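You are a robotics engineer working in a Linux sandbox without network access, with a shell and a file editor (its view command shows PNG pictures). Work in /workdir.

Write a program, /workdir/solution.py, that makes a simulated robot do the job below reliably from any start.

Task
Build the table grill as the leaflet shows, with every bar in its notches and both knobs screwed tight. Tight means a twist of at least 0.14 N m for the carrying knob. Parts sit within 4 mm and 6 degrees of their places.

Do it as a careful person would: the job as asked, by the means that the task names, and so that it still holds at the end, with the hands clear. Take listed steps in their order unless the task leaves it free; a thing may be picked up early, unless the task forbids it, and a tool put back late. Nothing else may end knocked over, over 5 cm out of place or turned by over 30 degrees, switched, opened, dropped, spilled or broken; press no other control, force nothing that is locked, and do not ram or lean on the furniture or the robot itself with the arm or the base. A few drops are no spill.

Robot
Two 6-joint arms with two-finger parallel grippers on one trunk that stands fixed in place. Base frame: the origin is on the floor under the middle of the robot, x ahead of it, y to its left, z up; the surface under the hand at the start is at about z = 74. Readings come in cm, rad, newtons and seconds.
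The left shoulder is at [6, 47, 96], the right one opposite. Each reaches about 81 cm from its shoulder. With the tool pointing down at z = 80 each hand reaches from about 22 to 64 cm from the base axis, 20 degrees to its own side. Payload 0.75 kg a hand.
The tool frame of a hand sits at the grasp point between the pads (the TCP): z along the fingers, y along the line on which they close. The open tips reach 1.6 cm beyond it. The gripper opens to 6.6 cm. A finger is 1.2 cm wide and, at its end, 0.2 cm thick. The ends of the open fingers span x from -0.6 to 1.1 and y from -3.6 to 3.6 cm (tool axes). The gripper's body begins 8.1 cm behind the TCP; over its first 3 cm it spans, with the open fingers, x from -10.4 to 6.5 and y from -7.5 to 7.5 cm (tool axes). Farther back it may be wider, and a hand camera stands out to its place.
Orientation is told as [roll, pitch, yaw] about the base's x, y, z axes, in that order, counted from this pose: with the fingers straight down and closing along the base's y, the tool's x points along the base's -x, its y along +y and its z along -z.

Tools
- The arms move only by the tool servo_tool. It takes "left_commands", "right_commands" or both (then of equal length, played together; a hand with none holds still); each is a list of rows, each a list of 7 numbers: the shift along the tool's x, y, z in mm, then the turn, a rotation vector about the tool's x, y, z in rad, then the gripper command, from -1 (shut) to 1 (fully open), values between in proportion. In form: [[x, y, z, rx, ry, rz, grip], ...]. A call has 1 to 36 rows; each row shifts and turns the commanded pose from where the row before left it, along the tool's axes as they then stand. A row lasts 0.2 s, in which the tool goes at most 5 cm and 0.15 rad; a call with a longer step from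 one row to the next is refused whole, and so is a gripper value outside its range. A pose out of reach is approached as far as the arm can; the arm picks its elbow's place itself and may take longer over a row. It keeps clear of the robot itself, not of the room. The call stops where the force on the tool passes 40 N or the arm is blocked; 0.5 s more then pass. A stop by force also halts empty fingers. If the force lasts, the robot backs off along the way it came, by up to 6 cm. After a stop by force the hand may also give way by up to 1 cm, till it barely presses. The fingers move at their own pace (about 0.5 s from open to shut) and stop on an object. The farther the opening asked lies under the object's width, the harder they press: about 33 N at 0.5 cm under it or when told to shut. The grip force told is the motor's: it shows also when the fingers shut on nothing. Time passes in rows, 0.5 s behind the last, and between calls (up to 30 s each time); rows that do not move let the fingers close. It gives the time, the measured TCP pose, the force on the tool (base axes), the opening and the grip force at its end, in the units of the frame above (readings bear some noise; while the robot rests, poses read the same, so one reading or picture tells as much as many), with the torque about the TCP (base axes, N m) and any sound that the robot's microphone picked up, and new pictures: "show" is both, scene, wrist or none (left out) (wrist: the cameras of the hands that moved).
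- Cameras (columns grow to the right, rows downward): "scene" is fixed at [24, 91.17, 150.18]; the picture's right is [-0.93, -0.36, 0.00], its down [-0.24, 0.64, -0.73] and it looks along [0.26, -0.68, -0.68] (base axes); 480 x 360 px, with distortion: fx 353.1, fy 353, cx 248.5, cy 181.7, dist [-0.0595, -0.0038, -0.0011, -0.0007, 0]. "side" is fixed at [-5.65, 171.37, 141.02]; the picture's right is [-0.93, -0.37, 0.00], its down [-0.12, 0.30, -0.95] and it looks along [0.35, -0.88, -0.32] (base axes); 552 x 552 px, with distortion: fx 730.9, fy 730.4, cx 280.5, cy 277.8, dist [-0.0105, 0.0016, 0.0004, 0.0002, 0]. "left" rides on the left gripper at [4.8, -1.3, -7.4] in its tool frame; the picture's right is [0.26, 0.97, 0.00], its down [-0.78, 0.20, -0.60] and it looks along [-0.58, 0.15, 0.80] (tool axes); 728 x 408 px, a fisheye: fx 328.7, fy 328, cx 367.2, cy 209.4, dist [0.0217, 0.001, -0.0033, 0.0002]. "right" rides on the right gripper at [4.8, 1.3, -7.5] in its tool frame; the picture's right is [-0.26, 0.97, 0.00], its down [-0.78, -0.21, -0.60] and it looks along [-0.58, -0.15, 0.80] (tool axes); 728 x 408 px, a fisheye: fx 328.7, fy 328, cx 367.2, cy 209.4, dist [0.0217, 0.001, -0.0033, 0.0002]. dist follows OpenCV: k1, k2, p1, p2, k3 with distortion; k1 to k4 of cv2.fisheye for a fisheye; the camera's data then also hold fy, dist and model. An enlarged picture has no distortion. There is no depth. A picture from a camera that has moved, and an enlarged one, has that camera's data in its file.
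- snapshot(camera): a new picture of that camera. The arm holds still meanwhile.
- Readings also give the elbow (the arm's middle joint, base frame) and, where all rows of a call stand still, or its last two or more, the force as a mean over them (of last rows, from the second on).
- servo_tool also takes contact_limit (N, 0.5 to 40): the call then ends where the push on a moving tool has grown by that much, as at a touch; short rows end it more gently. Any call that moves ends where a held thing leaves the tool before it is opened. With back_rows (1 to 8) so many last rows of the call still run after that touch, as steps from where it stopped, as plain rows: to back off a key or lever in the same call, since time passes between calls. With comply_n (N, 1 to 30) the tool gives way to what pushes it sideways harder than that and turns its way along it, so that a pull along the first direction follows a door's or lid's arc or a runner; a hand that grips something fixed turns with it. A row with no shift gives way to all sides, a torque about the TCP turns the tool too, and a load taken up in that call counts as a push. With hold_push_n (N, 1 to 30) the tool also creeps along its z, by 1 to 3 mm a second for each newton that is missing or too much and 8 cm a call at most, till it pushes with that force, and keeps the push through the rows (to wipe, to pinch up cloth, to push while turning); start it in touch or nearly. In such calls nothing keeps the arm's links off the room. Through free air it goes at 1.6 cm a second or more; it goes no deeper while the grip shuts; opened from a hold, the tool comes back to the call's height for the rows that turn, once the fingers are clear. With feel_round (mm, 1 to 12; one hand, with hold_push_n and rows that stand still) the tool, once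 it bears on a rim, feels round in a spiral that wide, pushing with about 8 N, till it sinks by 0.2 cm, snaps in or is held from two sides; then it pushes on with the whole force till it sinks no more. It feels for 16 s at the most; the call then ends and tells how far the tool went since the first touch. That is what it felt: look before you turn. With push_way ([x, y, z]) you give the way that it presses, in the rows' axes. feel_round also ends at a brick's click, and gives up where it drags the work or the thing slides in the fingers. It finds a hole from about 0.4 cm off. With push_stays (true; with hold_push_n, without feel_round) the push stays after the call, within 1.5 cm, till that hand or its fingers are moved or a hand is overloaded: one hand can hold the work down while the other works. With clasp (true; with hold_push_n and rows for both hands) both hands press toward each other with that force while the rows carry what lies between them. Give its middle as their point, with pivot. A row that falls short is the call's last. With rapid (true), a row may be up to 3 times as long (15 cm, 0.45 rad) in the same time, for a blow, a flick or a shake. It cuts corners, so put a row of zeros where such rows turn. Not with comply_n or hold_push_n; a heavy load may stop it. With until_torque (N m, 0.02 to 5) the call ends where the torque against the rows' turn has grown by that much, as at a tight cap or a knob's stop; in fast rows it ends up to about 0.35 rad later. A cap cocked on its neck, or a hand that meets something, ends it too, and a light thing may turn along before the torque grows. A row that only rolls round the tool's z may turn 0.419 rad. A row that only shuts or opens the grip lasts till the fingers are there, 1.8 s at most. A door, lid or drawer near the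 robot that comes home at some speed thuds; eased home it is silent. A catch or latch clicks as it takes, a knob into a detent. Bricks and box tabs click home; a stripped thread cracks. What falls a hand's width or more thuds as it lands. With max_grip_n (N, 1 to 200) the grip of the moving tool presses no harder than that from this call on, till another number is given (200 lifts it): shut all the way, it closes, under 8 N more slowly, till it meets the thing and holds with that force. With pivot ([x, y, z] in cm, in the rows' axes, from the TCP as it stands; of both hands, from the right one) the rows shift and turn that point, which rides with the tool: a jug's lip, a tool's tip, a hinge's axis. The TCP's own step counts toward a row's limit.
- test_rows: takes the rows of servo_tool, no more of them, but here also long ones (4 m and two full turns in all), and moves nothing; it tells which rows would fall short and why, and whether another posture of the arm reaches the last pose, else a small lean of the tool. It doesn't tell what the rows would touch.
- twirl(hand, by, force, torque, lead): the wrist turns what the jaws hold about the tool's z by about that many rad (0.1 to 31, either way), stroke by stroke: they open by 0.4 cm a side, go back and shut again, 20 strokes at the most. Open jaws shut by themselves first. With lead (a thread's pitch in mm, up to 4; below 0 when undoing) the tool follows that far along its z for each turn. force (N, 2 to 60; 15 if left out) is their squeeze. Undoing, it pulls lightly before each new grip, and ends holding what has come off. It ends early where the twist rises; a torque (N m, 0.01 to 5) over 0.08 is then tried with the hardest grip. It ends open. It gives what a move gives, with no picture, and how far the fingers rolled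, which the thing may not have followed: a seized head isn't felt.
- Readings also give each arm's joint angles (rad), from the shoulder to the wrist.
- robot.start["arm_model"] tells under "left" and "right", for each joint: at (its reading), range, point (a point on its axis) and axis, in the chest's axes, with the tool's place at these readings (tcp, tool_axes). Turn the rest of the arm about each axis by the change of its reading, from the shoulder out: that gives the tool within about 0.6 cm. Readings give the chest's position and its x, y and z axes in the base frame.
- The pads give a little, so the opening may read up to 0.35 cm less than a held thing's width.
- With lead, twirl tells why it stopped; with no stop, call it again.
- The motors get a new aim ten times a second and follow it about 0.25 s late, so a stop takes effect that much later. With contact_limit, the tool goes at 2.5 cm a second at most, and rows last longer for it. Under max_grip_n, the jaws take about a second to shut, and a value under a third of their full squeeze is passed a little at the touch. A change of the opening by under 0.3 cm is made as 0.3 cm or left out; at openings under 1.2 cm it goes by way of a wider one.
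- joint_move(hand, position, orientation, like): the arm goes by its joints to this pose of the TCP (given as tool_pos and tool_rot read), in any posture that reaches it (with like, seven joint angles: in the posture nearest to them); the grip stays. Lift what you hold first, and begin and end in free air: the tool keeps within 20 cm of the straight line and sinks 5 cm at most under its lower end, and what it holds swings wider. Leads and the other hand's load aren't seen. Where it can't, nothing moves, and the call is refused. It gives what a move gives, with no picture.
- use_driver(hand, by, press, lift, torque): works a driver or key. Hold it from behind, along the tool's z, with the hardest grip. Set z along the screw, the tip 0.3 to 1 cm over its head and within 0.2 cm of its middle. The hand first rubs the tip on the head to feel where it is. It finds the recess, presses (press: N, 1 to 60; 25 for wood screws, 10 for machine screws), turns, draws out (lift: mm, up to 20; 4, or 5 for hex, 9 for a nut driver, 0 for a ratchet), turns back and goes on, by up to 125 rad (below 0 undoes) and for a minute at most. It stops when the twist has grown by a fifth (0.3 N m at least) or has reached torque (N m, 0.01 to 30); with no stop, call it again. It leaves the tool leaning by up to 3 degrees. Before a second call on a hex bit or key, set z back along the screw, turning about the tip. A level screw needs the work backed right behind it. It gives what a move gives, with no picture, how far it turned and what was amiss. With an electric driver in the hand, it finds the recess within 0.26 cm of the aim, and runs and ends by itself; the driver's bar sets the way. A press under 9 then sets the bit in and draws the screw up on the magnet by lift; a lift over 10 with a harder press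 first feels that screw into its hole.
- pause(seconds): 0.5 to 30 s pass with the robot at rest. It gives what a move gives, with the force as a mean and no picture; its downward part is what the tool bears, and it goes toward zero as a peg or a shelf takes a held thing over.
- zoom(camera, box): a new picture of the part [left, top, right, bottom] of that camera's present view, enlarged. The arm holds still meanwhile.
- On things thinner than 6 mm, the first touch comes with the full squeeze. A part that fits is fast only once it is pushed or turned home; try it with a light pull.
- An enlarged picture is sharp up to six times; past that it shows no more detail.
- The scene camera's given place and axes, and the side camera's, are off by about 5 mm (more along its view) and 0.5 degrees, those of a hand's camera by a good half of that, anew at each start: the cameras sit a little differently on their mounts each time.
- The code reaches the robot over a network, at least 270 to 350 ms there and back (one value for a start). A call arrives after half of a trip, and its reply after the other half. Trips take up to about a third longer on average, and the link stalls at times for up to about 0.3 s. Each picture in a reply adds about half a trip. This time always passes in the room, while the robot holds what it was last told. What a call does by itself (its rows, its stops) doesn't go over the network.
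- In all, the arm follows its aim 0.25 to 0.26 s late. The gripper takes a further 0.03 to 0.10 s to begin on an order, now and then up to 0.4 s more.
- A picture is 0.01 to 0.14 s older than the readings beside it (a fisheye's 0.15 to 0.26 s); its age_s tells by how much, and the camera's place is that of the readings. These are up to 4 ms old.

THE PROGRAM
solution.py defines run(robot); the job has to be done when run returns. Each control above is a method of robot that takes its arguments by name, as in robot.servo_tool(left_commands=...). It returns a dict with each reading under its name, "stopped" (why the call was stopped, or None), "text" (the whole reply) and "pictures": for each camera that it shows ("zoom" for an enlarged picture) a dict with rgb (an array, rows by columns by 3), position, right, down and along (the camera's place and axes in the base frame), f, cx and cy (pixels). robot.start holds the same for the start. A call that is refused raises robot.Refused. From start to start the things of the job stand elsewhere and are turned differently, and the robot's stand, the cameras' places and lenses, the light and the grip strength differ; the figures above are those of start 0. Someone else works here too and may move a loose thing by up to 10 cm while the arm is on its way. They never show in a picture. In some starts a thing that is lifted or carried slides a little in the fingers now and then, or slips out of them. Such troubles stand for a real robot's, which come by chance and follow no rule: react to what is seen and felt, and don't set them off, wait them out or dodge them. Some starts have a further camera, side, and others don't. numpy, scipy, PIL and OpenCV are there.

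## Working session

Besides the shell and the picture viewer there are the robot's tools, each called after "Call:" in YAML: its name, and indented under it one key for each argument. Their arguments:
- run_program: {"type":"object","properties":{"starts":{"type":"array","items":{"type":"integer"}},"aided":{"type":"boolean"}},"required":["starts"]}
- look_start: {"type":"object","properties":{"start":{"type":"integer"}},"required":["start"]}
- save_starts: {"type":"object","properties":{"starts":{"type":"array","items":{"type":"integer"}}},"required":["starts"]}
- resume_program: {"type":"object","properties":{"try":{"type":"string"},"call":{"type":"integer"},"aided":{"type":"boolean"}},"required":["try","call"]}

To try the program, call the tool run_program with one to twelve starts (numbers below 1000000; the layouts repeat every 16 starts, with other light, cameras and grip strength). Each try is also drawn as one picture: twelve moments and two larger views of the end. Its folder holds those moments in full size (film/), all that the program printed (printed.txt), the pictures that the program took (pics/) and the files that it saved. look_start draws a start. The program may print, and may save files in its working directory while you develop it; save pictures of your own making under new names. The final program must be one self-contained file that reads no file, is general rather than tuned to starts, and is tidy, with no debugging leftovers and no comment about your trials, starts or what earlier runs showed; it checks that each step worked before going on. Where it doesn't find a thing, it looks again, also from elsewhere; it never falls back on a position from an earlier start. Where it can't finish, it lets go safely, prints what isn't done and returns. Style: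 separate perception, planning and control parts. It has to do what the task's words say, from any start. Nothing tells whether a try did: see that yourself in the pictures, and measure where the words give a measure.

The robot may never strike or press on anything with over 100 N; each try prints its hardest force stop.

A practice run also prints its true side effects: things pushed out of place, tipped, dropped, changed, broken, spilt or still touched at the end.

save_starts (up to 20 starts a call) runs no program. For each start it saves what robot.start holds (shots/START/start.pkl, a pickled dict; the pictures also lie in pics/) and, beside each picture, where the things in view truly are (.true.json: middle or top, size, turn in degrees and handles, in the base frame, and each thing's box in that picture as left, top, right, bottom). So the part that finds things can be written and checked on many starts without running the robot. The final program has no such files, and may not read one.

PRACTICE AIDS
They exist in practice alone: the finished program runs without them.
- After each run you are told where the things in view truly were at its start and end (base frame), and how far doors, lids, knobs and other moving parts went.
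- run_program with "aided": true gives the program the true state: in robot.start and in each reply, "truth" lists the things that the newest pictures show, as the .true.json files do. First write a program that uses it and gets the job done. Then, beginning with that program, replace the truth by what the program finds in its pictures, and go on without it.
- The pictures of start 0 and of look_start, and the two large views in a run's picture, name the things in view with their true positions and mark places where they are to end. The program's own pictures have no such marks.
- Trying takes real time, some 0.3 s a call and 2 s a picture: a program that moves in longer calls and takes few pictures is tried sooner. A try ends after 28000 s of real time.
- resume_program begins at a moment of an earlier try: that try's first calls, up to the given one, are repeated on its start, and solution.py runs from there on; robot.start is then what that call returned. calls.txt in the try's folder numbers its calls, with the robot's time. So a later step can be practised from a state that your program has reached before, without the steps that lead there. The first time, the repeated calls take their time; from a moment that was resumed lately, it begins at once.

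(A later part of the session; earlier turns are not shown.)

```bash
cd /workdir/dev; ls; wc -l src/*.py; cat build.sh; cat src/10_geometry.py src/20_models.py
```

```text
a2.py
a3.py
a4.py
a_log.py
armfit.pkl
armfit.py
armfit2.py
armfit3.py
b1.py
b2.py
b3.py
b4.py
b5.py
b6.py
base0.py
bg.py
build.sh
d1.py
d1.txt
d2.py
d2.txt
debug.py
dry.py
ed.py
exp1.py
fb.py
fb2.py
fb3.py
fb4.py
fb5.py
fb_T.pkl
fb_T2.pkl
fb_T3.pkl
fb_T4.pkl
fb_T5.pkl
fg.py
fg2.py
fg3.py
fg_P.pkl
fg_P2.pkl
g1.py
geo.py
h1.py
lay.py
layouts.pkl
lib.py
m1.py
mfit.py
ortho.py
p1.py
p2.py
p3.py
p4.py
parts0.py
pfit.py
rk.py
rk2.py
rk_P.pkl
rk_T.pkl
sheet.py
sol.py
src
t.py
t_fric.py
t_hand.py
t_survey.py
   252 src/10_geometry.py
   242 src/20_models.py
   269 src/30_measure.py
   219 src/40_detect.py
    77 src/45_gauge.py
   116 src/50_paths.py
    65 src/55_views.py
   214 src/60_plan.py
   122 src/62_drag.py
   197 src/70_control.py
   393 src/80_job.py
  2166 total
#!/bin/bash
# usage: build.sh [extra files...]  -> /workdir/solution.py ; dev/sol.py is the same without extras
cd /workdir/dev; cat src/*.py > sol.py; cat src/*.py "$@" > ../solution.py; python3 -m py_compile ../solution.py && wc -l ../solution.py
"""Builds the table grill with two arms and their hand cameras.

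Perception finds the parts by their colours and then measures them by fitting the edges of
their models to the pictures.  Planning chooses where the firebox is to stand, the grips, the
viewpoints and the ways.  Control moves the soft arms against their friction.  The job, at the
end of the file, works through the leaflet and checks each step.

Lengths are in cm and angles in rad; a pose is a 4 x 4 matrix in the base frame.
"""
import itertools
import math
from dataclasses import dataclass, field
from functools import lru_cache

import cv2
import numpy as np
from numpy.linalg import inv
from scipy import ndimage
from scipy.optimize import linear_sum_assignment
from scipy.spatial.distance import cdist
from scipy.spatial.transform import Rotation

TABLE = 74.0
UP = np.array([0.0, 0.0, 1.0])
UPRIGHT = np.eye(4)


class Trouble(Exception):
    """A step did not go as planned; the text says how."""


# ======================================================================================
# Geometry
# ======================================================================================

def unit(v):
    v = np.asarray(v, float)
    return v / (np.linalg.norm(v, axis=-1, keepdims=True) + 1e-12)


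def rot(v):
    return cv2.Rodrigues(np.asarray(v, float))[0]


def rotvec(R):
    return Rotation.from_matrix(R).as_rotvec()


def about(axis, angle):
    """The rotation about coordinate axis 0, 1 or 2."""
    c, s = math.cos(angle), math.sin(angle)
    if axis == 2:
        return np.array([[c, -s, 0], [s, c, 0], [0, 0, 1.0]])
    if axis == 1:
        return np.array([[c, 0, s], [0, 1.0, 0], [-s, 0, c]])
    return np.array([[1.0, 0, 0], [0, c, -s], [0, s, c]])


def pose(R=None, p=(0, 0, 0)):
    T = np.eye(4)
    T[:3, 3] = p
    if R is not None:
        T[:3, :3] = R
    return T


def upright(x, y, yaw=0.0, z=TABLE):
    return pose(about(2, yaw), (x, y, z))


def yaw_of(T):
    return math.atan2(T[1, 0], T[0, 0])


def wrap(angle):
    return (angle + np.pi) % (2 * np.pi) - np.pi


def shifted(T, d):
    T = np.array(T)
    T[..., :3, 3] += d
    return T


def apply(T, X):
    return np.asarray(X, float) @ T[:3, :3].T + T[:3, 3]


def twist(d):
    """The pose made of a shift d[:3] and a rotation vector d[3:]."""
    return pose(rot(d[3:]), d[:3])


def untwist(T):
    return np.r_[T[:3, 3], rotvec(T[:3, :3])]


def adjoint(T):
    """Takes small twists from the frame T to the frame in which T is given."""
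    R = T[:3, :3]
    return np.block([[R, np.cross(T[:3, 3], R.T).T], [np.zeros((3, 3)), R]])


def blend(A, B, t):
    return A @ twist(t * untwist(inv(A) @ B))


def pose_between(local, placed):
    """The pose on the table that takes two points of a thing to where they have got to."""
    (x0, y0, _), (x1, y1, _) = np.subtract(*local), np.subtract(*placed)
    R = about(2, math.atan2(y1, x1) - math.atan2(y0, x0))
    x, y, _ = np.mean(placed, 0) - R @ np.mean(local, 0)
    return pose(R, (x, y, TABLE))


def nearest_rotation(M):
    u, _, vt = np.linalg.svd(M)
    return u @ vt


class Solid:
    """A convex body between two matching polygons.

    Where the body is round, its facet edges show only on its silhouette: "mantle" marks the
    edges that join the polygons as such, "ends" those of the polygons themselves.
    """

    def __init__(self, a, b, smooth=None):
        self.a, self.b, self.smooth = np.asarray(a, float), np.asarray(b, float), smooth

    def moved(self, T):
        return Solid(apply(T, self.a), apply(T, self.b), self.smooth)

    def edges(self):
        a, b = self.a, self.b
        on_ends = np.arange(3 * len(a)) < 2 * len(a)
        smooth = (on_ends & (self.smooth == "ends")) | (~on_ends & (self.smooth == "mantle"))
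        return np.r_[a, b, a], np.r_[np.roll(a, -1, 0), np.roll(b, -1, 0), b], smooth

    def planes(self):
        a, b = self.a, self.b
        a1, b1 = np.roll(a, -1, 0), np.roll(b, -1, 0)
        n = unit(np.r_[np.cross(b1 - a, b - a1), [np.cross(a, a1).sum(0)], [np.cross(b, b1).sum(0)]])
        p = np.r_[(a + a1 + b + b1) / 4, [a.mean(0)], [b.mean(0)]]
        n *= np.sign(((p - (a.mean(0) + b.mean(0)) / 2) * n).sum(1))[:, None]
        return np.c_[n, -(n * p).sum(1)]


def prism(polygon, low, high, axis=2):
    polygon = np.asarray(polygon, float)
    return Solid(np.insert(polygon, axis, low, 1), np.insert(polygon, axis, high, 1))


def box(x0, x1, y0, y1, z0, z1):
    return prism([(x0, y0), (x1, y0), (x1, y1), (x0, y1)], z0, z1)


def cone(r0, r1, z0, z1, centre=(0, 0), n=20):
    angles = np.arange(n) * 2 * np.pi / n
    circle = np.c_[np.cos(angles), np.sin(angles)]
    return Solid(np.insert(centre + r0 * circle, 2, z0, 1), np.insert(centre + r1 * circle, 2, z1, 1), "mantle")


def lathe(profile, centre=(0, 0), n=20):
    """The ring that a convex (radius, height) profile sweeps."""
    r, z = np.transpose(profile)
    cuts = [np.c_[centre[0] + r * np.cos(a), centre[1] + r * np.sin(a), z] for a in np.linspace(0, 2 * np.pi, n + 1)]
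    return [Solid(a, b, "ends") for a, b in zip(cuts, cuts[1:])]


def socket(x, y, half_x, half_y, wall, z0, z1, lead, lead_depth):
    """Four walls round a rectangular opening with a chamfered lead-in."""
    def cut(centre, half, s):
        return [(centre + s * half, z0), (centre + s * (half + wall), z0), (centre + s * (half + wall), z1),
                (centre + s * (half + lead), z1), (centre + s * half, z1 - lead_depth)]
    return [solid for s in (-1, 1) for solid in (
        prism(cut(x, half_x, s), y - half_y - wall, y + half_y + wall, 1),
        prism(cut(y, half_y, s), x - half_x - wall, x + half_x + wall, 0))]


def mirrored(polygon):
    return [(-x, z) for x, z in polygon]


class Body:
    """A union of convex solids that points and rays can be tested against."""

    def __init__(self, solids):
        self.solids = solids
        planes = [solid.planes() for solid in solids]
        self.planes = np.concatenate(planes).astype("f4")
        self.first = np.cumsum([0] + [len(p) for p in planes[:-1]])
        self.corners = np.concatenate([np.r_[solid.a, solid.b] for solid in solids])
        self.low, self.high = self.corners.min(0), self.corners.max(0)
        self.boxes = np.float32([[f(np.r_[solid.a, solid.b], 0) for solid in solids] for f in (np.min, np.max)])
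        self.centre, self.radius = (self.low + self.high) / 2, np.linalg.norm(self.high - self.low) / 2

    def distance(self, X):
        """A lower bound of the points' distances, below zero inside."""
        X = X.astype("f4")
        heights = np.maximum.reduceat(X @ self.planes[:, :3].T + self.planes[:, 3], self.first, 1)
        beyond = sum(np.square(x[:, None] - np.clip(x[:, None], low, high)) for x, low, high in zip(X.T, *self.boxes.swapaxes(1, 2)))
        return np.where(heights > 0, np.maximum(heights, np.sqrt(beyond)), heights).min(1)

    def hides(self, eye, X, grow=0.0):
        """Which of the points this body, grown a little, hides from the eye."""
        rays = X - eye
        along = np.clip(rays @ (self.centre - eye) / (rays * rays).sum(1), 0, 1)
        hidden = np.linalg.norm(eye + along[:, None] * rays - self.centre, axis=1) < self.radius + 2 * grow
        if hidden.any():
            start = (self.planes[:, :3] @ eye + self.planes[:, 3] - grow).astype("f4")
            slope = rays[hidden].astype("f4") @ self.planes[:, :3].T
            with np.errstate(divide="ignore", invalid="ignore"):
                t = -start / slope
            enter = np.maximum.reduceat(np.where(slope < 0, t, 0), self.first, 1)
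            leave = np.minimum.reduceat(np.where(slope >= 0, t, 1), self.first, 1)
            hidden[hidden] = (np.maximum(enter, 0) < np.minimum(leave, 1)).any(1)
        return hidden


class Shape(Body):
    """A body with sample points along the edges of its surface."""

    def __init__(self, solids, step=0.4, wanted=None):
        super().__init__(solids)
        A, B, smooth = (np.concatenate(part) for part in zip(*(solid.edges() for solid in solids)))
        length = np.linalg.norm(B - A, axis=1)
        count = np.where(length > 0.15, np.maximum(1, np.round(length / step)), 0).astype(int)
        edge = np.repeat(np.arange(len(A)), count)
        X = A[edge] + np.concatenate([(np.arange(n) + 0.5) / n for n in count if n])[:, None] * (B - A)[edge]
        D = unit(B - A)[edge]
        # A small ring of probes round a sample tells a true edge from a seam between two solids.
        u = unit(np.cross(D, [0.31, 0.53, 0.79]))
        ring = np.stack([np.cos(a) * u + np.sin(a) * np.cross(D, u) for a in np.arange(48) * np.pi / 24 + 0.013])
        inside = np.stack([self.distance(X + 0.01 * probe) < 0 for probe in ring])
        filled = inside.sum(0)
        keep = ((filled > 0) & (filled < 46) & (np.abs(filled - 24) > 2)) | (smooth[edge] & (filled < 30))
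        keep &= np.isin(np.arange(len(X)), np.unique(np.c_[X, np.abs(D)].round(2), axis=0, return_index=True)[1])
        if wanted:
            keep &= wanted(X)
        self.points, self.directions, self.smooth = X[keep], D[keep], smooth[edge][keep]
        self.normals = unit(-(ring * inside[:, :, None]).sum(0))[keep]
        self.spacing = (length / np.maximum(count, 1))[edge][keep]

    def visible(self, eye):
        """The indices of the edge samples that show from the eye."""
        X = self.points + 0.004 * self.normals
        rays = unit(X - eye)
        across = np.linalg.norm(np.cross(rays, self.directions), axis=1)
        sharp = ~self.smooth | (np.abs((rays * self.normals).sum(1)) < 0.16 * across)
        index = np.flatnonzero(sharp & (across > 0.17))
        return index[~self.hides(eye, X[index])]


# ======================================================================================
# Models of the things.  Each stands upright on its origin with its length along x; the
# firebox has its grease ring toward -y.
# ======================================================================================

def plate(polygons, thickness):
    return [prism(polygon, -thickness / 2, thickness / 2, 1) for polygon in polygons]


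def firebox_solids():
    solids = [box(-11.4, 11.4, -7, 7, 2.0, 2.4), cone(2.07, 2.07, 2.0, 2.4, (0, -9.1))]
    solids += socket(0, 0, 11.1, 6.7, 0.3, 2.4, 4.2, 0.08, 0.13)
    solids += socket(0, 8.14, 10.05, 0.18, 0.3, 2.0, 4.6, 0.14, 0.24)
    solids += lathe([(1.67, 2.4), (2.07, 2.4), (2.07, 3.4), (1.82, 3.4), (1.67, 3.25)], (0, -9.1))
    for x in (-7.2, 0, 7.2):
        solids += socket(x, 0, 2.67, 5.57, 0.315, 2.4, 3.0, 0.15, 0.22)
    for s in (-1, 1):
        solids += socket(s * 12.05, 0, 0.25, 6.55, 0.3, 2.0, 5.0, 0.15, 0.25)
        solids += [box(s * 6.2, s * 6.8, *rest) for rest in (
            (-7.78, -7.0, 2.0, 6.6), (-10.18, -6.82, 6.6, 7.18), (-10.18, -9.68, 7.18, 8.18), (-7.32, -6.82, 7.18, 8.18))]
        solids += [box(s * 9.7, s * 11.1, t * 5.4, t * 6.8, 0, 2.0) for t in (-1, 1)]
    return solids


def brick_solids():
    return [box(-5.5, 5.5, -2.6, 2.6, 0, 2.6)]


def cup_solids():
    return [cone(1.48, 1.6, 0, 0.12), cone(1.6, 1.6, 0.12, 0.45)] + lathe([(1.32, 0.45), (1.6, 0.45), (1.6, 3.2), (1.32, 3.2)])


def gutter_solids():
    floor = [box(*sides, 0, 0.12) for s in (-1, 1) for sides in ((s * 0.6, s * 10, -1.1, 1.1), (-1, 1, s * 0.6, s * 1.1))]
    drain = lathe([(0.4, 0), (0.9, 0), (0.9, 0.12), (0.4, 0.12)], n=12)
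    return floor + drain + socket(0, 0, 9.85, 0.95, 0.15, 0.12, 1.7, 0.001, 0.01)


def frame_solids():
    ear = [(5.06, 6.5), (6.5, 6.5), (6.5, 7.5), (5.18, 7.5), (5.06, 7.3)]
    return plate([[(-6.5, 0.3), (-6.2, 0), (6.2, 0), (6.5, 0.3), (6.5, 6.5), (-6.5, 6.5)], ear, mirrored(ear),
                  [(-4.54, 6.5), (4.54, 6.5), (4.54, 7.3), (4.42, 7.5), (-4.42, 7.5), (-4.54, 7.3)],
                  [(-2.6, 7.5), (2.6, 7.5), (0.9, 9.2), (-0.9, 9.2)]], 0.4) + [
        cone(0.7, 0.7, 9.1, 9.6), cone(0.29, 0.29, 9.6, 10.8)]


def bearer_solids():
    foot = [(12.44, 0), (13.1, 0), (13.1, 0.8), (12.31, 0.8), (12.31, 0.15)]
    end = [(9, 1.6), (13.1, 1.6), (13.1, 2.4), (9.8, 2.4)]
    teeth = [[(x - 1.8, 1.6), (x + 1.8, 1.6), (x + 1, 2.4), (x - 1, 2.4)] for x in (-7.2, -3.6, 0, 3.6, 7.2)]
    return plate([[(-13.1, 0.8), (13.1, 0.8), (13.1, 1.6), (-13.1, 1.6)], foot, mirrored(foot), end, mirrored(end),
                  [(-11.66, 0), (11.66, 0), (11.79, 0.15), (11.79, 0.8), (-11.79, 0.8), (-11.79, 0.15)]] + teeth, 0.4)


def bar_solids():
    slope = [(0, 0.3), (0.9, 1.2), (0.69, 1.29), (0, 0.6)]
    lip = [(0.9, 1.2), (0.9, 1.9), (0.69, 1.9), (0.69, 1.29)]
    leg = [(0, 0), (0.7, 0), (0.7, 1.05), (0, 0.35)]
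    return ([prism(p, -7.5, 7.5, 0) for p in (slope, mirrored(slope), lip, mirrored(lip))]
            + [prism(p, s * 5.2, s * 5.67, 0) for p in (leg, mirrored(leg)) for s in (-1, 1)])


def back_plate_solids():
    half = [(9.7, 0), (10, 0.3), (10, 8.84), (8.34, 10.5)]
    return plate([half + mirrored(half)[::-1]], 0.26)


def knob_solids():
    return [cone(1.09, 1.09, 0, 1.4), cone(1.09, 1.5, 1.4, 1.8), cone(1.5, 1.5, 1.8, 3.23), cone(1.5, 1.1, 3.23, 3.63)]


def rack_solids():
    """The wooden rack; its plates stand across it, along x."""
    walls = [2.1, 0.3, -0.3, -4.0, -4.6, -8.35, -8.85, -12.35, -12.85, -16.4, -16.8, -18.75]
    return [box(-4.5, 4.5, -19.4, 2.1, 0, 0.5)] + [box(-2.8, 2.8, a, b, 0.5, 2.37) for a, b in zip(walls[::2], walls[1::2])]


def leaflet_solids():
    """The leaflet on its stand; it faces -y."""
    return [prism([(-0.4, 0), (15.4, 26.2), (18, 0)], -21, 21, 0)]


MODELS = {"firebox": firebox_solids, "brick": brick_solids, "cup": cup_solids, "gutter": gutter_solids,
          "frame": frame_solids, "bearer": bearer_solids, "bar": bar_solids, "back plate": back_plate_solids,
          "knob": knob_solids, "rack": rack_solids, "leaflet": leaflet_solids}


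@lru_cache(None)
def shape_of(kind):
    return Shape(MODELS[kind](), {"firebox": 0.6, "leaflet": 1.0}.get(kind, 0.3))


PLATES, ROUND = ("frame", "bearer", "back plate"), ("cup", "knob")
RACK_SLOTS = [(kind, upright(0, y, z=1.0)) for kind, y in (
    ("frame", 0), ("frame", -4.3), ("bearer", -8.6), ("bearer", -12.6), ("back plate", -16.6))]

# How a part may lie when it has fallen.
FALLEN = {kind: [pose(about(0, angle), (0, 0, height)) for angle, height in ways] for kind, ways in {
    "brick": [(np.pi / 2, 2.6)], "cup": [(np.pi / 2, 1.6)], "gutter": [(np.pi / 2, 1.1), (np.pi, 1.7)],
    "frame": [(1.52, 0.2)], "bearer": [(np.pi / 2, 0.2)], "bar": [(1.4, 0.69), (np.pi, 1.9)],
    "back plate": [(np.pi / 2, 0.13)], "knob": [(1.35, 1.07)]}.items()}

# The leaflet's steps in their order: the kind of part and its seats in the firebox's frame.
STEPS = [
    ("brick", [upright(x, 0, np.pi / 2, 2.4) for x in (-7.2, 0, 7.2)]),
    ("cup", [upright(0, -9.1, 0, 2.4)]),
    ("gutter", [upright(0, -8.5, 0, 7.2)]),
    ("frame", [upright(x, 0, np.pi / 2, 2.4) for x in (-12.05, 12.05)]),
    ("bearer", [upright(0, y, 0, 8.1) for y in (4.8, -4.8)]),
    ("bar", [upright(x, 0, np.pi / 2, 9.4) for x in (-9, -5.4, -1.8, 1.8, 5.4, 9)]),
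    ("back plate", [upright(0, 8.14, 0, 2.4)]),
    ("knob", [upright(x, 0, 0, 12.0) for x in (-12.05, 12.05)]),
]


@dataclass(eq=False)
class Thing:
    """Something on the table; the firebox or the rack may be its carrier, and it may be in a seat."""
    kind: str
    T: np.ndarray
    carrier: "Thing" = None
    seat: np.ndarray = None

    @property
    def shape(self):
        return shape_of(self.kind)

    @property
    def middle(self):
        return apply(self.T, self.shape.centre)


# ======================================================================================
# Model of the robot.  An arm's joints are waist, shoulder, elbow, forearm roll, wrist bend
# and wrist roll.
# ======================================================================================

SHOULDERS = {"left": np.array([6.0, 47.0, 96.0]), "right": np.array([6.0, -47.0, 96.0])}
UPPER_ARM, FOREARM, HAND = np.array([6.0, 0.0, 30.0]), 30.0, 20.0
JOINT_LOW = np.array([-2.6, -1.5, 0.52, -2.0, 0.2, -2.85])
JOINT_HIGH = np.array([2.6, 1.15, 2.9, 2.0, 2.1, 2.85])
FINGERS_DOWN = np.diag([-1.0, 1.0, -1.0])
WIDE_OPEN = 6.6
FINGERTIP = np.array([0.4, 0.0, 1.55])
STAND = Body([box(-30, 18.5, -75, 75, 0, 83.5), box(-30, 2, -14, 14, 0, 170)]
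             + [cone(11, 11, 83, 102, shoulder[:2], 8) for shoulder in SHOULDERS.values()])


def joint_frames(side, q):
    """The points and axes of the six joints, and the pose of the tool."""
    waist = about(2, q[0])
    fore = waist @ about(1, q[1] + q[2])
    rolled = fore @ about(2, q[3])
    R = rolled @ about(1, q[4]) @ about(2, q[5])
    shoulder = SHOULDERS[side]
    elbow = shoulder + waist @ about(1, q[1]) @ UPPER_ARM
    wrist = elbow + FOREARM * fore[:, 2]
    return (np.array([shoulder, shoulder, elbow, elbow, wrist, wrist]),
            np.array([UP, waist[:, 1], waist[:, 1], fore[:, 2], rolled[:, 1], R[:, 2]]),
            pose(R, wrist + HAND * R[:, 2]))


def tool_pose(side, q):
    return joint_frames(side, q)[2]


def joints_for(side, T):
    """The elbow-up joint angles for tool poses, or for the nearest ones where they lie too far."""
    x, y, z = np.moveaxis(T[..., :3, 3] - HAND * T[..., :3, 2] - SHOULDERS[side], -1, 0)
    upper, crank = math.hypot(UPPER_ARM[0], UPPER_ARM[2]), math.atan2(UPPER_ARM[0], UPPER_ARM[2])
    bend = np.arccos(np.clip((x * x + y * y + z * z - upper ** 2 - FOREARM ** 2) / (2 * upper * FOREARM), -1, 1))
    waist = np.arctan2(y, x)
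    lean = np.arctan2(np.hypot(x, y), z) - np.arctan2(FOREARM * np.sin(bend), upper + FOREARM * np.cos(bend))
    cos, sin, pitch = np.cos(waist)[..., None], np.sin(waist)[..., None], (lean + bend)[..., None]
    outward, sideways = cos * T[..., 0, :3] + sin * T[..., 1, :3], cos * T[..., 1, :3] - sin * T[..., 0, :3]
    across = np.cos(pitch) * outward - np.sin(pitch) * T[..., 2, :3]
    along = np.sin(pitch) * outward + np.cos(pitch) * T[..., 2, :3]
    return np.stack([waist, lean - crank, bend + crank, np.arctan2(sideways[..., 2], across[..., 2]),
                     np.arccos(np.clip(along[..., 2], -1, 1)), np.arctan2(along[..., 1], -along[..., 0])], -1)


def joint_room(q):
    """How far postures keep from the nearest joint limit."""
    return np.minimum(q - JOINT_LOW, JOINT_HIGH - q).min(-1)


def gravity_torques(side, q):
    """The arm's own weight at its joints, in N m."""
    points, axes, T = joint_frames(side, q)
    weights = [(8.0, 1, (points[1] + 2 * points[2]) / 3), (7.0, 3, 0.4 * points[2] + 0.6 * points[4]),
               (8.0, 5, apply(T, (0.0, 0.0, -12.0)))]
    torques = np.zeros(6)
    for weight, last, at in weights:
        lever = (at - points)[:last + 1] / 100
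        torques[:last + 1] += weight * (lever[:, 0] * axes[:last + 1, 1] - lever[:, 1] * axes[:last + 1, 0])
    return torques


def finger_solids(gap, whole=True):
    """Both fingers in the tool's frame: their tapering ends and, if whole, their roots."""
    def slab(outline, s, inner, outer):
        return Solid(*[[(x, s * (gap / 2 + 0.1 * (1.55 - z) + depth(z)), z) for x, z in outline] for depth in (inner, outer)])
    solids = []
    for s in (-1, 1):
        solids.append(slab([(-0.11, 1.55), (0.9, 1.55), (1.78, -3), (-1.74, -3)], s, lambda z: 0, lambda z: 0.67 - 0.33 * z))
        if whole:
            solids += [slab(outline, s, lambda z: 0, lambda z: 1.9) for outline in (
                [(1.78, -3), (2.3, -5.5), (-2.8, -5.5), (-1.74, -3)],
                [(2.1, -4.3), (3.0, -5.1), (3.2, -5.9), (2.6, -6.9), (2.6, -8.5), (-2.2, -8.5), (-3.0, -5.9)])]
        else:
            solids.append(slab([(0.29, -0.25), (0.83, -3), (-0.7, -3)], s, lambda z: -0.012, lambda z: 0.05))
    return solids


@lru_cache(None)
def fingers(gap):
    return Body(finger_solids(gap))


@lru_cache(None)
def hand_balls(gap):
    """Balls (x, y, z, radius) that cover the hand, fine at the fingertips."""
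    balls = [(0, y, -10.6, 2.5) for y in (-5, -2.5, 0, 2.5, 5)] + [(0, 0, z, 4.0) for z in (-13.5, -17, -21)]
    balls += [(x, y, -8.9, 0.9) for x in (-0.9, 0.9) for y in (-6.5, -5.2, -3.9, 3.9, 5.2, 6.5)] + [(-5.5, 0, -12.5, 2.5)]
    balls += [(5.2, y, -8.6, 1.5) for y in (-1.3, 1.3)] + [(-9.4, y, -12.4, 2.6) for y in (-1.0, 1.0)]
    for s in (-1, 1):
        for z in (1.45, 1.1, 0.7, 0.2, -0.4, -1.1, -1.9, -2.8, -4.0, -5.5, -7.2):
            radius = min(0.33 - 0.165 * z, 1.22 + 0.05 * z)
            low, high = max(0.45 + 0.36 * (z - 2.5), -3.0) - 0.2 + radius, min(1.2 - 0.19 * z + 0.8 * (z < -5), 3.2) - radius
            for x in np.linspace(low, high, max(2, round((high - low) / max(radius, 0.3)))):
                balls.append((x, s * (gap / 2 + 0.1 * (1.55 - z) + radius), z, radius))
    return np.array(balls)


def arm_balls(side, q, gap):
    """Balls that cover the forearm and the hand."""
    points, _, T = joint_frames(side, q)
    hand = hand_balls(round(gap, 1))
    forearm = points[2] + np.linspace(0, 0.85, 6)[:, None] * (points[4] - points[2])
    return np.r_[np.c_[forearm, np.full(6, 4.0)], np.c_[apply(T, hand[:, :3]), hand[:, 3]]]
```

```bash
cd /workdir/dev; cat src/70_control.py
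```

```text
# ======================================================================================
# Control
# ======================================================================================

class Arm:
    """One arm: its readings, its command, and what it holds.

    The joints are soft and stick: each stays put until its command leads it by a dead band.  The
    command is therefore sent that much ahead, with a bias that is learnt from every move.
    """
    BAND = np.array([0.0018, 0.0048, 0.0022, 0.002, 0.0026, 0.0016])
    BAND_PER_TORQUE = np.array([0.0, 0.0019, 0.0012, 0.0, 0.0, 0.0])
    SAG_PER_TORQUE = np.array([0.0, -0.0012, -0.0006, 0.0, 0.0, 0.0])
    RUN_UP = np.array([0.004, 0.012, 0.012, 0.006, 0.008, 0.006])

    def __init__(self, side, start):
        self.side = side
        self.note(start)
        picture = start["pictures"][side]
        camera = pose(nearest_rotation(np.c_[picture["right"], picture["down"], picture["along"]]), picture["position"])
        self.calibration = Calibration(side, inv(tool_pose(side, self.read)) @ camera)
        self.focal, self.picture_size = picture["f"], np.array(picture["rgb"].shape[1::-1])
        self.command, self.way, self.bias = self.read.copy(), np.zeros(6), np.zeros(6)
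        self.opening = WIDE_OPEN
        self.held, self.hold = None, None

    def note(self, reply):
        R = Rotation.from_euler("xyz", reply[self.side + "_tool_rot"]).as_matrix() @ FINGERS_DOWN
        self.read = joints_for(self.side, pose(R, reply[self.side + "_tool_pos"]))
        self.gap = max(0.0, reply[self.side + "_finger_gap"])

    @property
    def q(self):
        return self.read + self.calibration.offsets(self.read)

    @property
    def T(self):
        return tool_pose(self.side, self.q)

    @property
    def rig(self):
        if self.held is None:
            return Rig(self.side, self.gap)
        points = self.held.shape.points
        return Rig(self.side, self.gap, apply(self.hold, points[::1 + len(points) // 120]))

    def grips(self, kind):
        """Whether the shut fingers stand as far apart as such a part is wide."""
        width = PINCHES[kind][0]
        return max(width - 0.45, width / 2) < self.gap < width + 0.3

    def band(self, read):
        return self.BAND + self.BAND_PER_TORQUE * np.abs(gravity_torques(self.side, read))

    def rest(self, read):
        """The command that would hold the joints at a reading if they had no friction."""
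        return read + self.bias + self.SAG_PER_TORQUE * gravity_torques(self.side, read)

    def lead(self, postures):
        """The commands that take the joints through these postures, and the way each slides last."""
        commands, command, way, at = [], self.command, self.way, self.read
        for q in postures:
            goal = q - self.calibration.offsets(q)
            moves = np.abs(goal - at) > np.where((goal - at) * way > 0, 0.0002, 0.0015)
            way, at = np.where(moves, np.sign(goal - at), way), np.where(moves, goal, at)
            command = np.where(moves, self.rest(goal) + way * self.band(goal), command)
            commands.append(command)
        return commands, way

    def learn(self, before, gain):
        """After a free move from the reading before: the joints that slid show their bias."""
        surplus = self.command - self.rest(self.read) - self.way * self.band(self.read)
        slid = np.abs(self.read - before) > 0.003
        self.bias += gain * surplus * (slid | (self.way * surplus > 0))


def paced(paths, speed):
    """Resamples the arms' paths, which have equally many postures, into rows that ease in and out."""
    lengths = 0
    for side, path in paths.items():
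        poses = [tool_pose(side, q) for q in path]
        steps = [untwist(inv(A) @ B) for A, B in zip(poses, poses[1:])]
        lengths = np.maximum(lengths, [max(np.linalg.norm(d[:3]), 32 * np.linalg.norm(d[3:]), 20 * np.abs(b - a).max())
                                       for d, a, b in zip(steps, path, path[1:])])
    covered = np.r_[0, np.cumsum(lengths + 1e-9)]
    pace = np.ones(1)
    while speed * pace.sum() < covered[-1]:
        ramp = np.arange(len(pace) + 1)
        pace = np.minimum(1, np.minimum(0.35 * (ramp + 1), 0.12 * 2.0 ** ramp[::-1]))
    marks = np.cumsum(pace) / pace.sum() * covered[-1]
    return {side: np.stack([np.interp(marks, covered, joint) for joint in np.transpose(path)], 1)
            for side, path in paths.items()}


class Control:
    """Moves the arms and takes the pictures."""

    def __init__(self, robot):
        self.robot = robot
        self.arms = {side: Arm(side, robot.start) for side in SHOULDERS}

    def other(self, arm):
        return self.arms["left" if arm.side == "right" else "right"]

    def note(self, reply):
        for arm in self.arms.values():
            arm.note(reply)
            if arm.held:
                arm.held.T = arm.T @ arm.hold
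        return reply

    def send(self, commands, **options):
        """Plays the arms' joint commands as rows; returns why the robot stopped, or None."""
        arms = [self.arms[side] for side in commands]
        rows, before = [], [arm.command for arm in arms]
        for after in zip(*commands.values()):
            for parts in itertools.count(1):
                poses = [[tool_pose(arm.side, a + t * (b - a)) for t in np.linspace(0, 1, parts + 1)]
                         for arm, a, b in zip(arms, before, after)]
                steps = np.array([[untwist(inv(A) @ B) for A, B in zip(way, way[1:])] for way in poses])
                if np.linalg.norm(steps[..., :3], axis=-1).max() < 4.9 and np.linalg.norm(steps[..., 3:], axis=-1).max() < 0.147:
                    break
            rows += list(steps.transpose(1, 0, 2) * [10, 10, 10, 1, 1, 1])
            before = after
        for first in range(0, len(rows), 36):
            lists = {arm.side + "_commands": [row[i].tolist() + [2 * arm.opening / WIDE_OPEN - 1] for row in rows[first:first + 36]]
                     for i, arm in enumerate(arms)}
            stopped = self.note(self.robot.servo_tool(**lists, **options))["stopped"]
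            if stopped:
                for arm in arms:
                    arm.command, arm.way = arm.read.copy(), np.zeros(6)
                return stopped
        for arm, command in zip(arms, before):
            arm.command = command
        return None

    def follow(self, paths, speed=4.0, gain=0.5):
        """Moves the arms along their paths at this many cm a row, and learns from it with this gain."""
        commands, before = {}, {side: self.arms[side].read for side in paths}
        for side, postures in paced(paths, speed).items():
            arm = self.arms[side]
            commands[side], arm.way = arm.lead(postures)
            commands[side].append(commands[side][-1])
        stopped = self.send(commands)
        if stopped:
            raise Trouble(f"the arm was stopped: {stopped}")
        for side in paths:
            self.arms[side].learn(before[side], gain)

    def slide(self, arm, T, speed=1.0, gain=0.5):
        """Moves the tool straight to a pose."""
        self.follow({arm.side: straight(arm.side, arm.T, T)}, speed, gain)

    def descend(self, arm, T, depth=0.0, gain=0.0):
        """Comes down on a pose, and on by the depth, after a run-up that sets every joint sliding one way."""
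        q = joints_for(arm.side, T)
        step = q - joints_for(arm.side, shifted(T, UP))
        start = q - np.copysign(np.maximum(np.abs(step), arm.RUN_UP), step + 0.001)
        self.follow({arm.side: [arm.q, start]}, 1.5, 0.0)
        self.follow({arm.side: [start] + straight(arm.side, T, shifted(T, -depth * UP))}, 0.6, gain)

    def rehearse(self, arm, T, tolerance=0.16):
        """Comes down on a pose in free air until the arm has learnt to meet it."""
        for gain in (0.7, 0.5, 0.5, 0.5):
            self.descend(arm, T, 0.0, gain)
            if np.linalg.norm((arm.T - T)[:3, 3] * [1, 1, 0.5]) < tolerance:
                return

    def relax(self, arms):
        """Takes the push out of the arms' commands."""
        for arm in arms:
            arm.way = np.zeros(6)
        self.send({arm.side: [arm.rest(arm.read)] * 2 for arm in arms})

    def twirl(self, arm, **options):
        """Lets the robot turn what the fingers hold; its command keeps its lead over the joints."""
        ahead = (arm.command - arm.read) * [1, 1, 1, 1, 1, 0]
        arm.held = None
        reply = self.note(self.robot.twirl(hand=arm.side, **options))
        arm.command, arm.opening = arm.read + ahead, arm.gap
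        return reply

    def set_fingers(self, openings, force=200):
        for side, opening in openings.items():
            self.arms[side].opening = min(WIDE_OPEN, max(0.0, opening))
        self.send({side: [self.arms[side].command] * 2 for side in openings}, max_grip_n=force)

    def picture(self, arm, window=None):
        """A view from the arm's camera, enlarged where a window of its picture is given."""
        if window is None:
            picture = self.robot.snapshot(camera=arm.side)["pictures"][arm.side]
        else:
            picture = self.robot.zoom(camera=arm.side, box=[int(edge) for edge in window])["pictures"]["zoom"]
        other = self.other(arm)
        return arm.calibration.place(View(picture, arm.side, arm.read, arm.gap, arm_balls(other.side, other.q, other.gap)))
```

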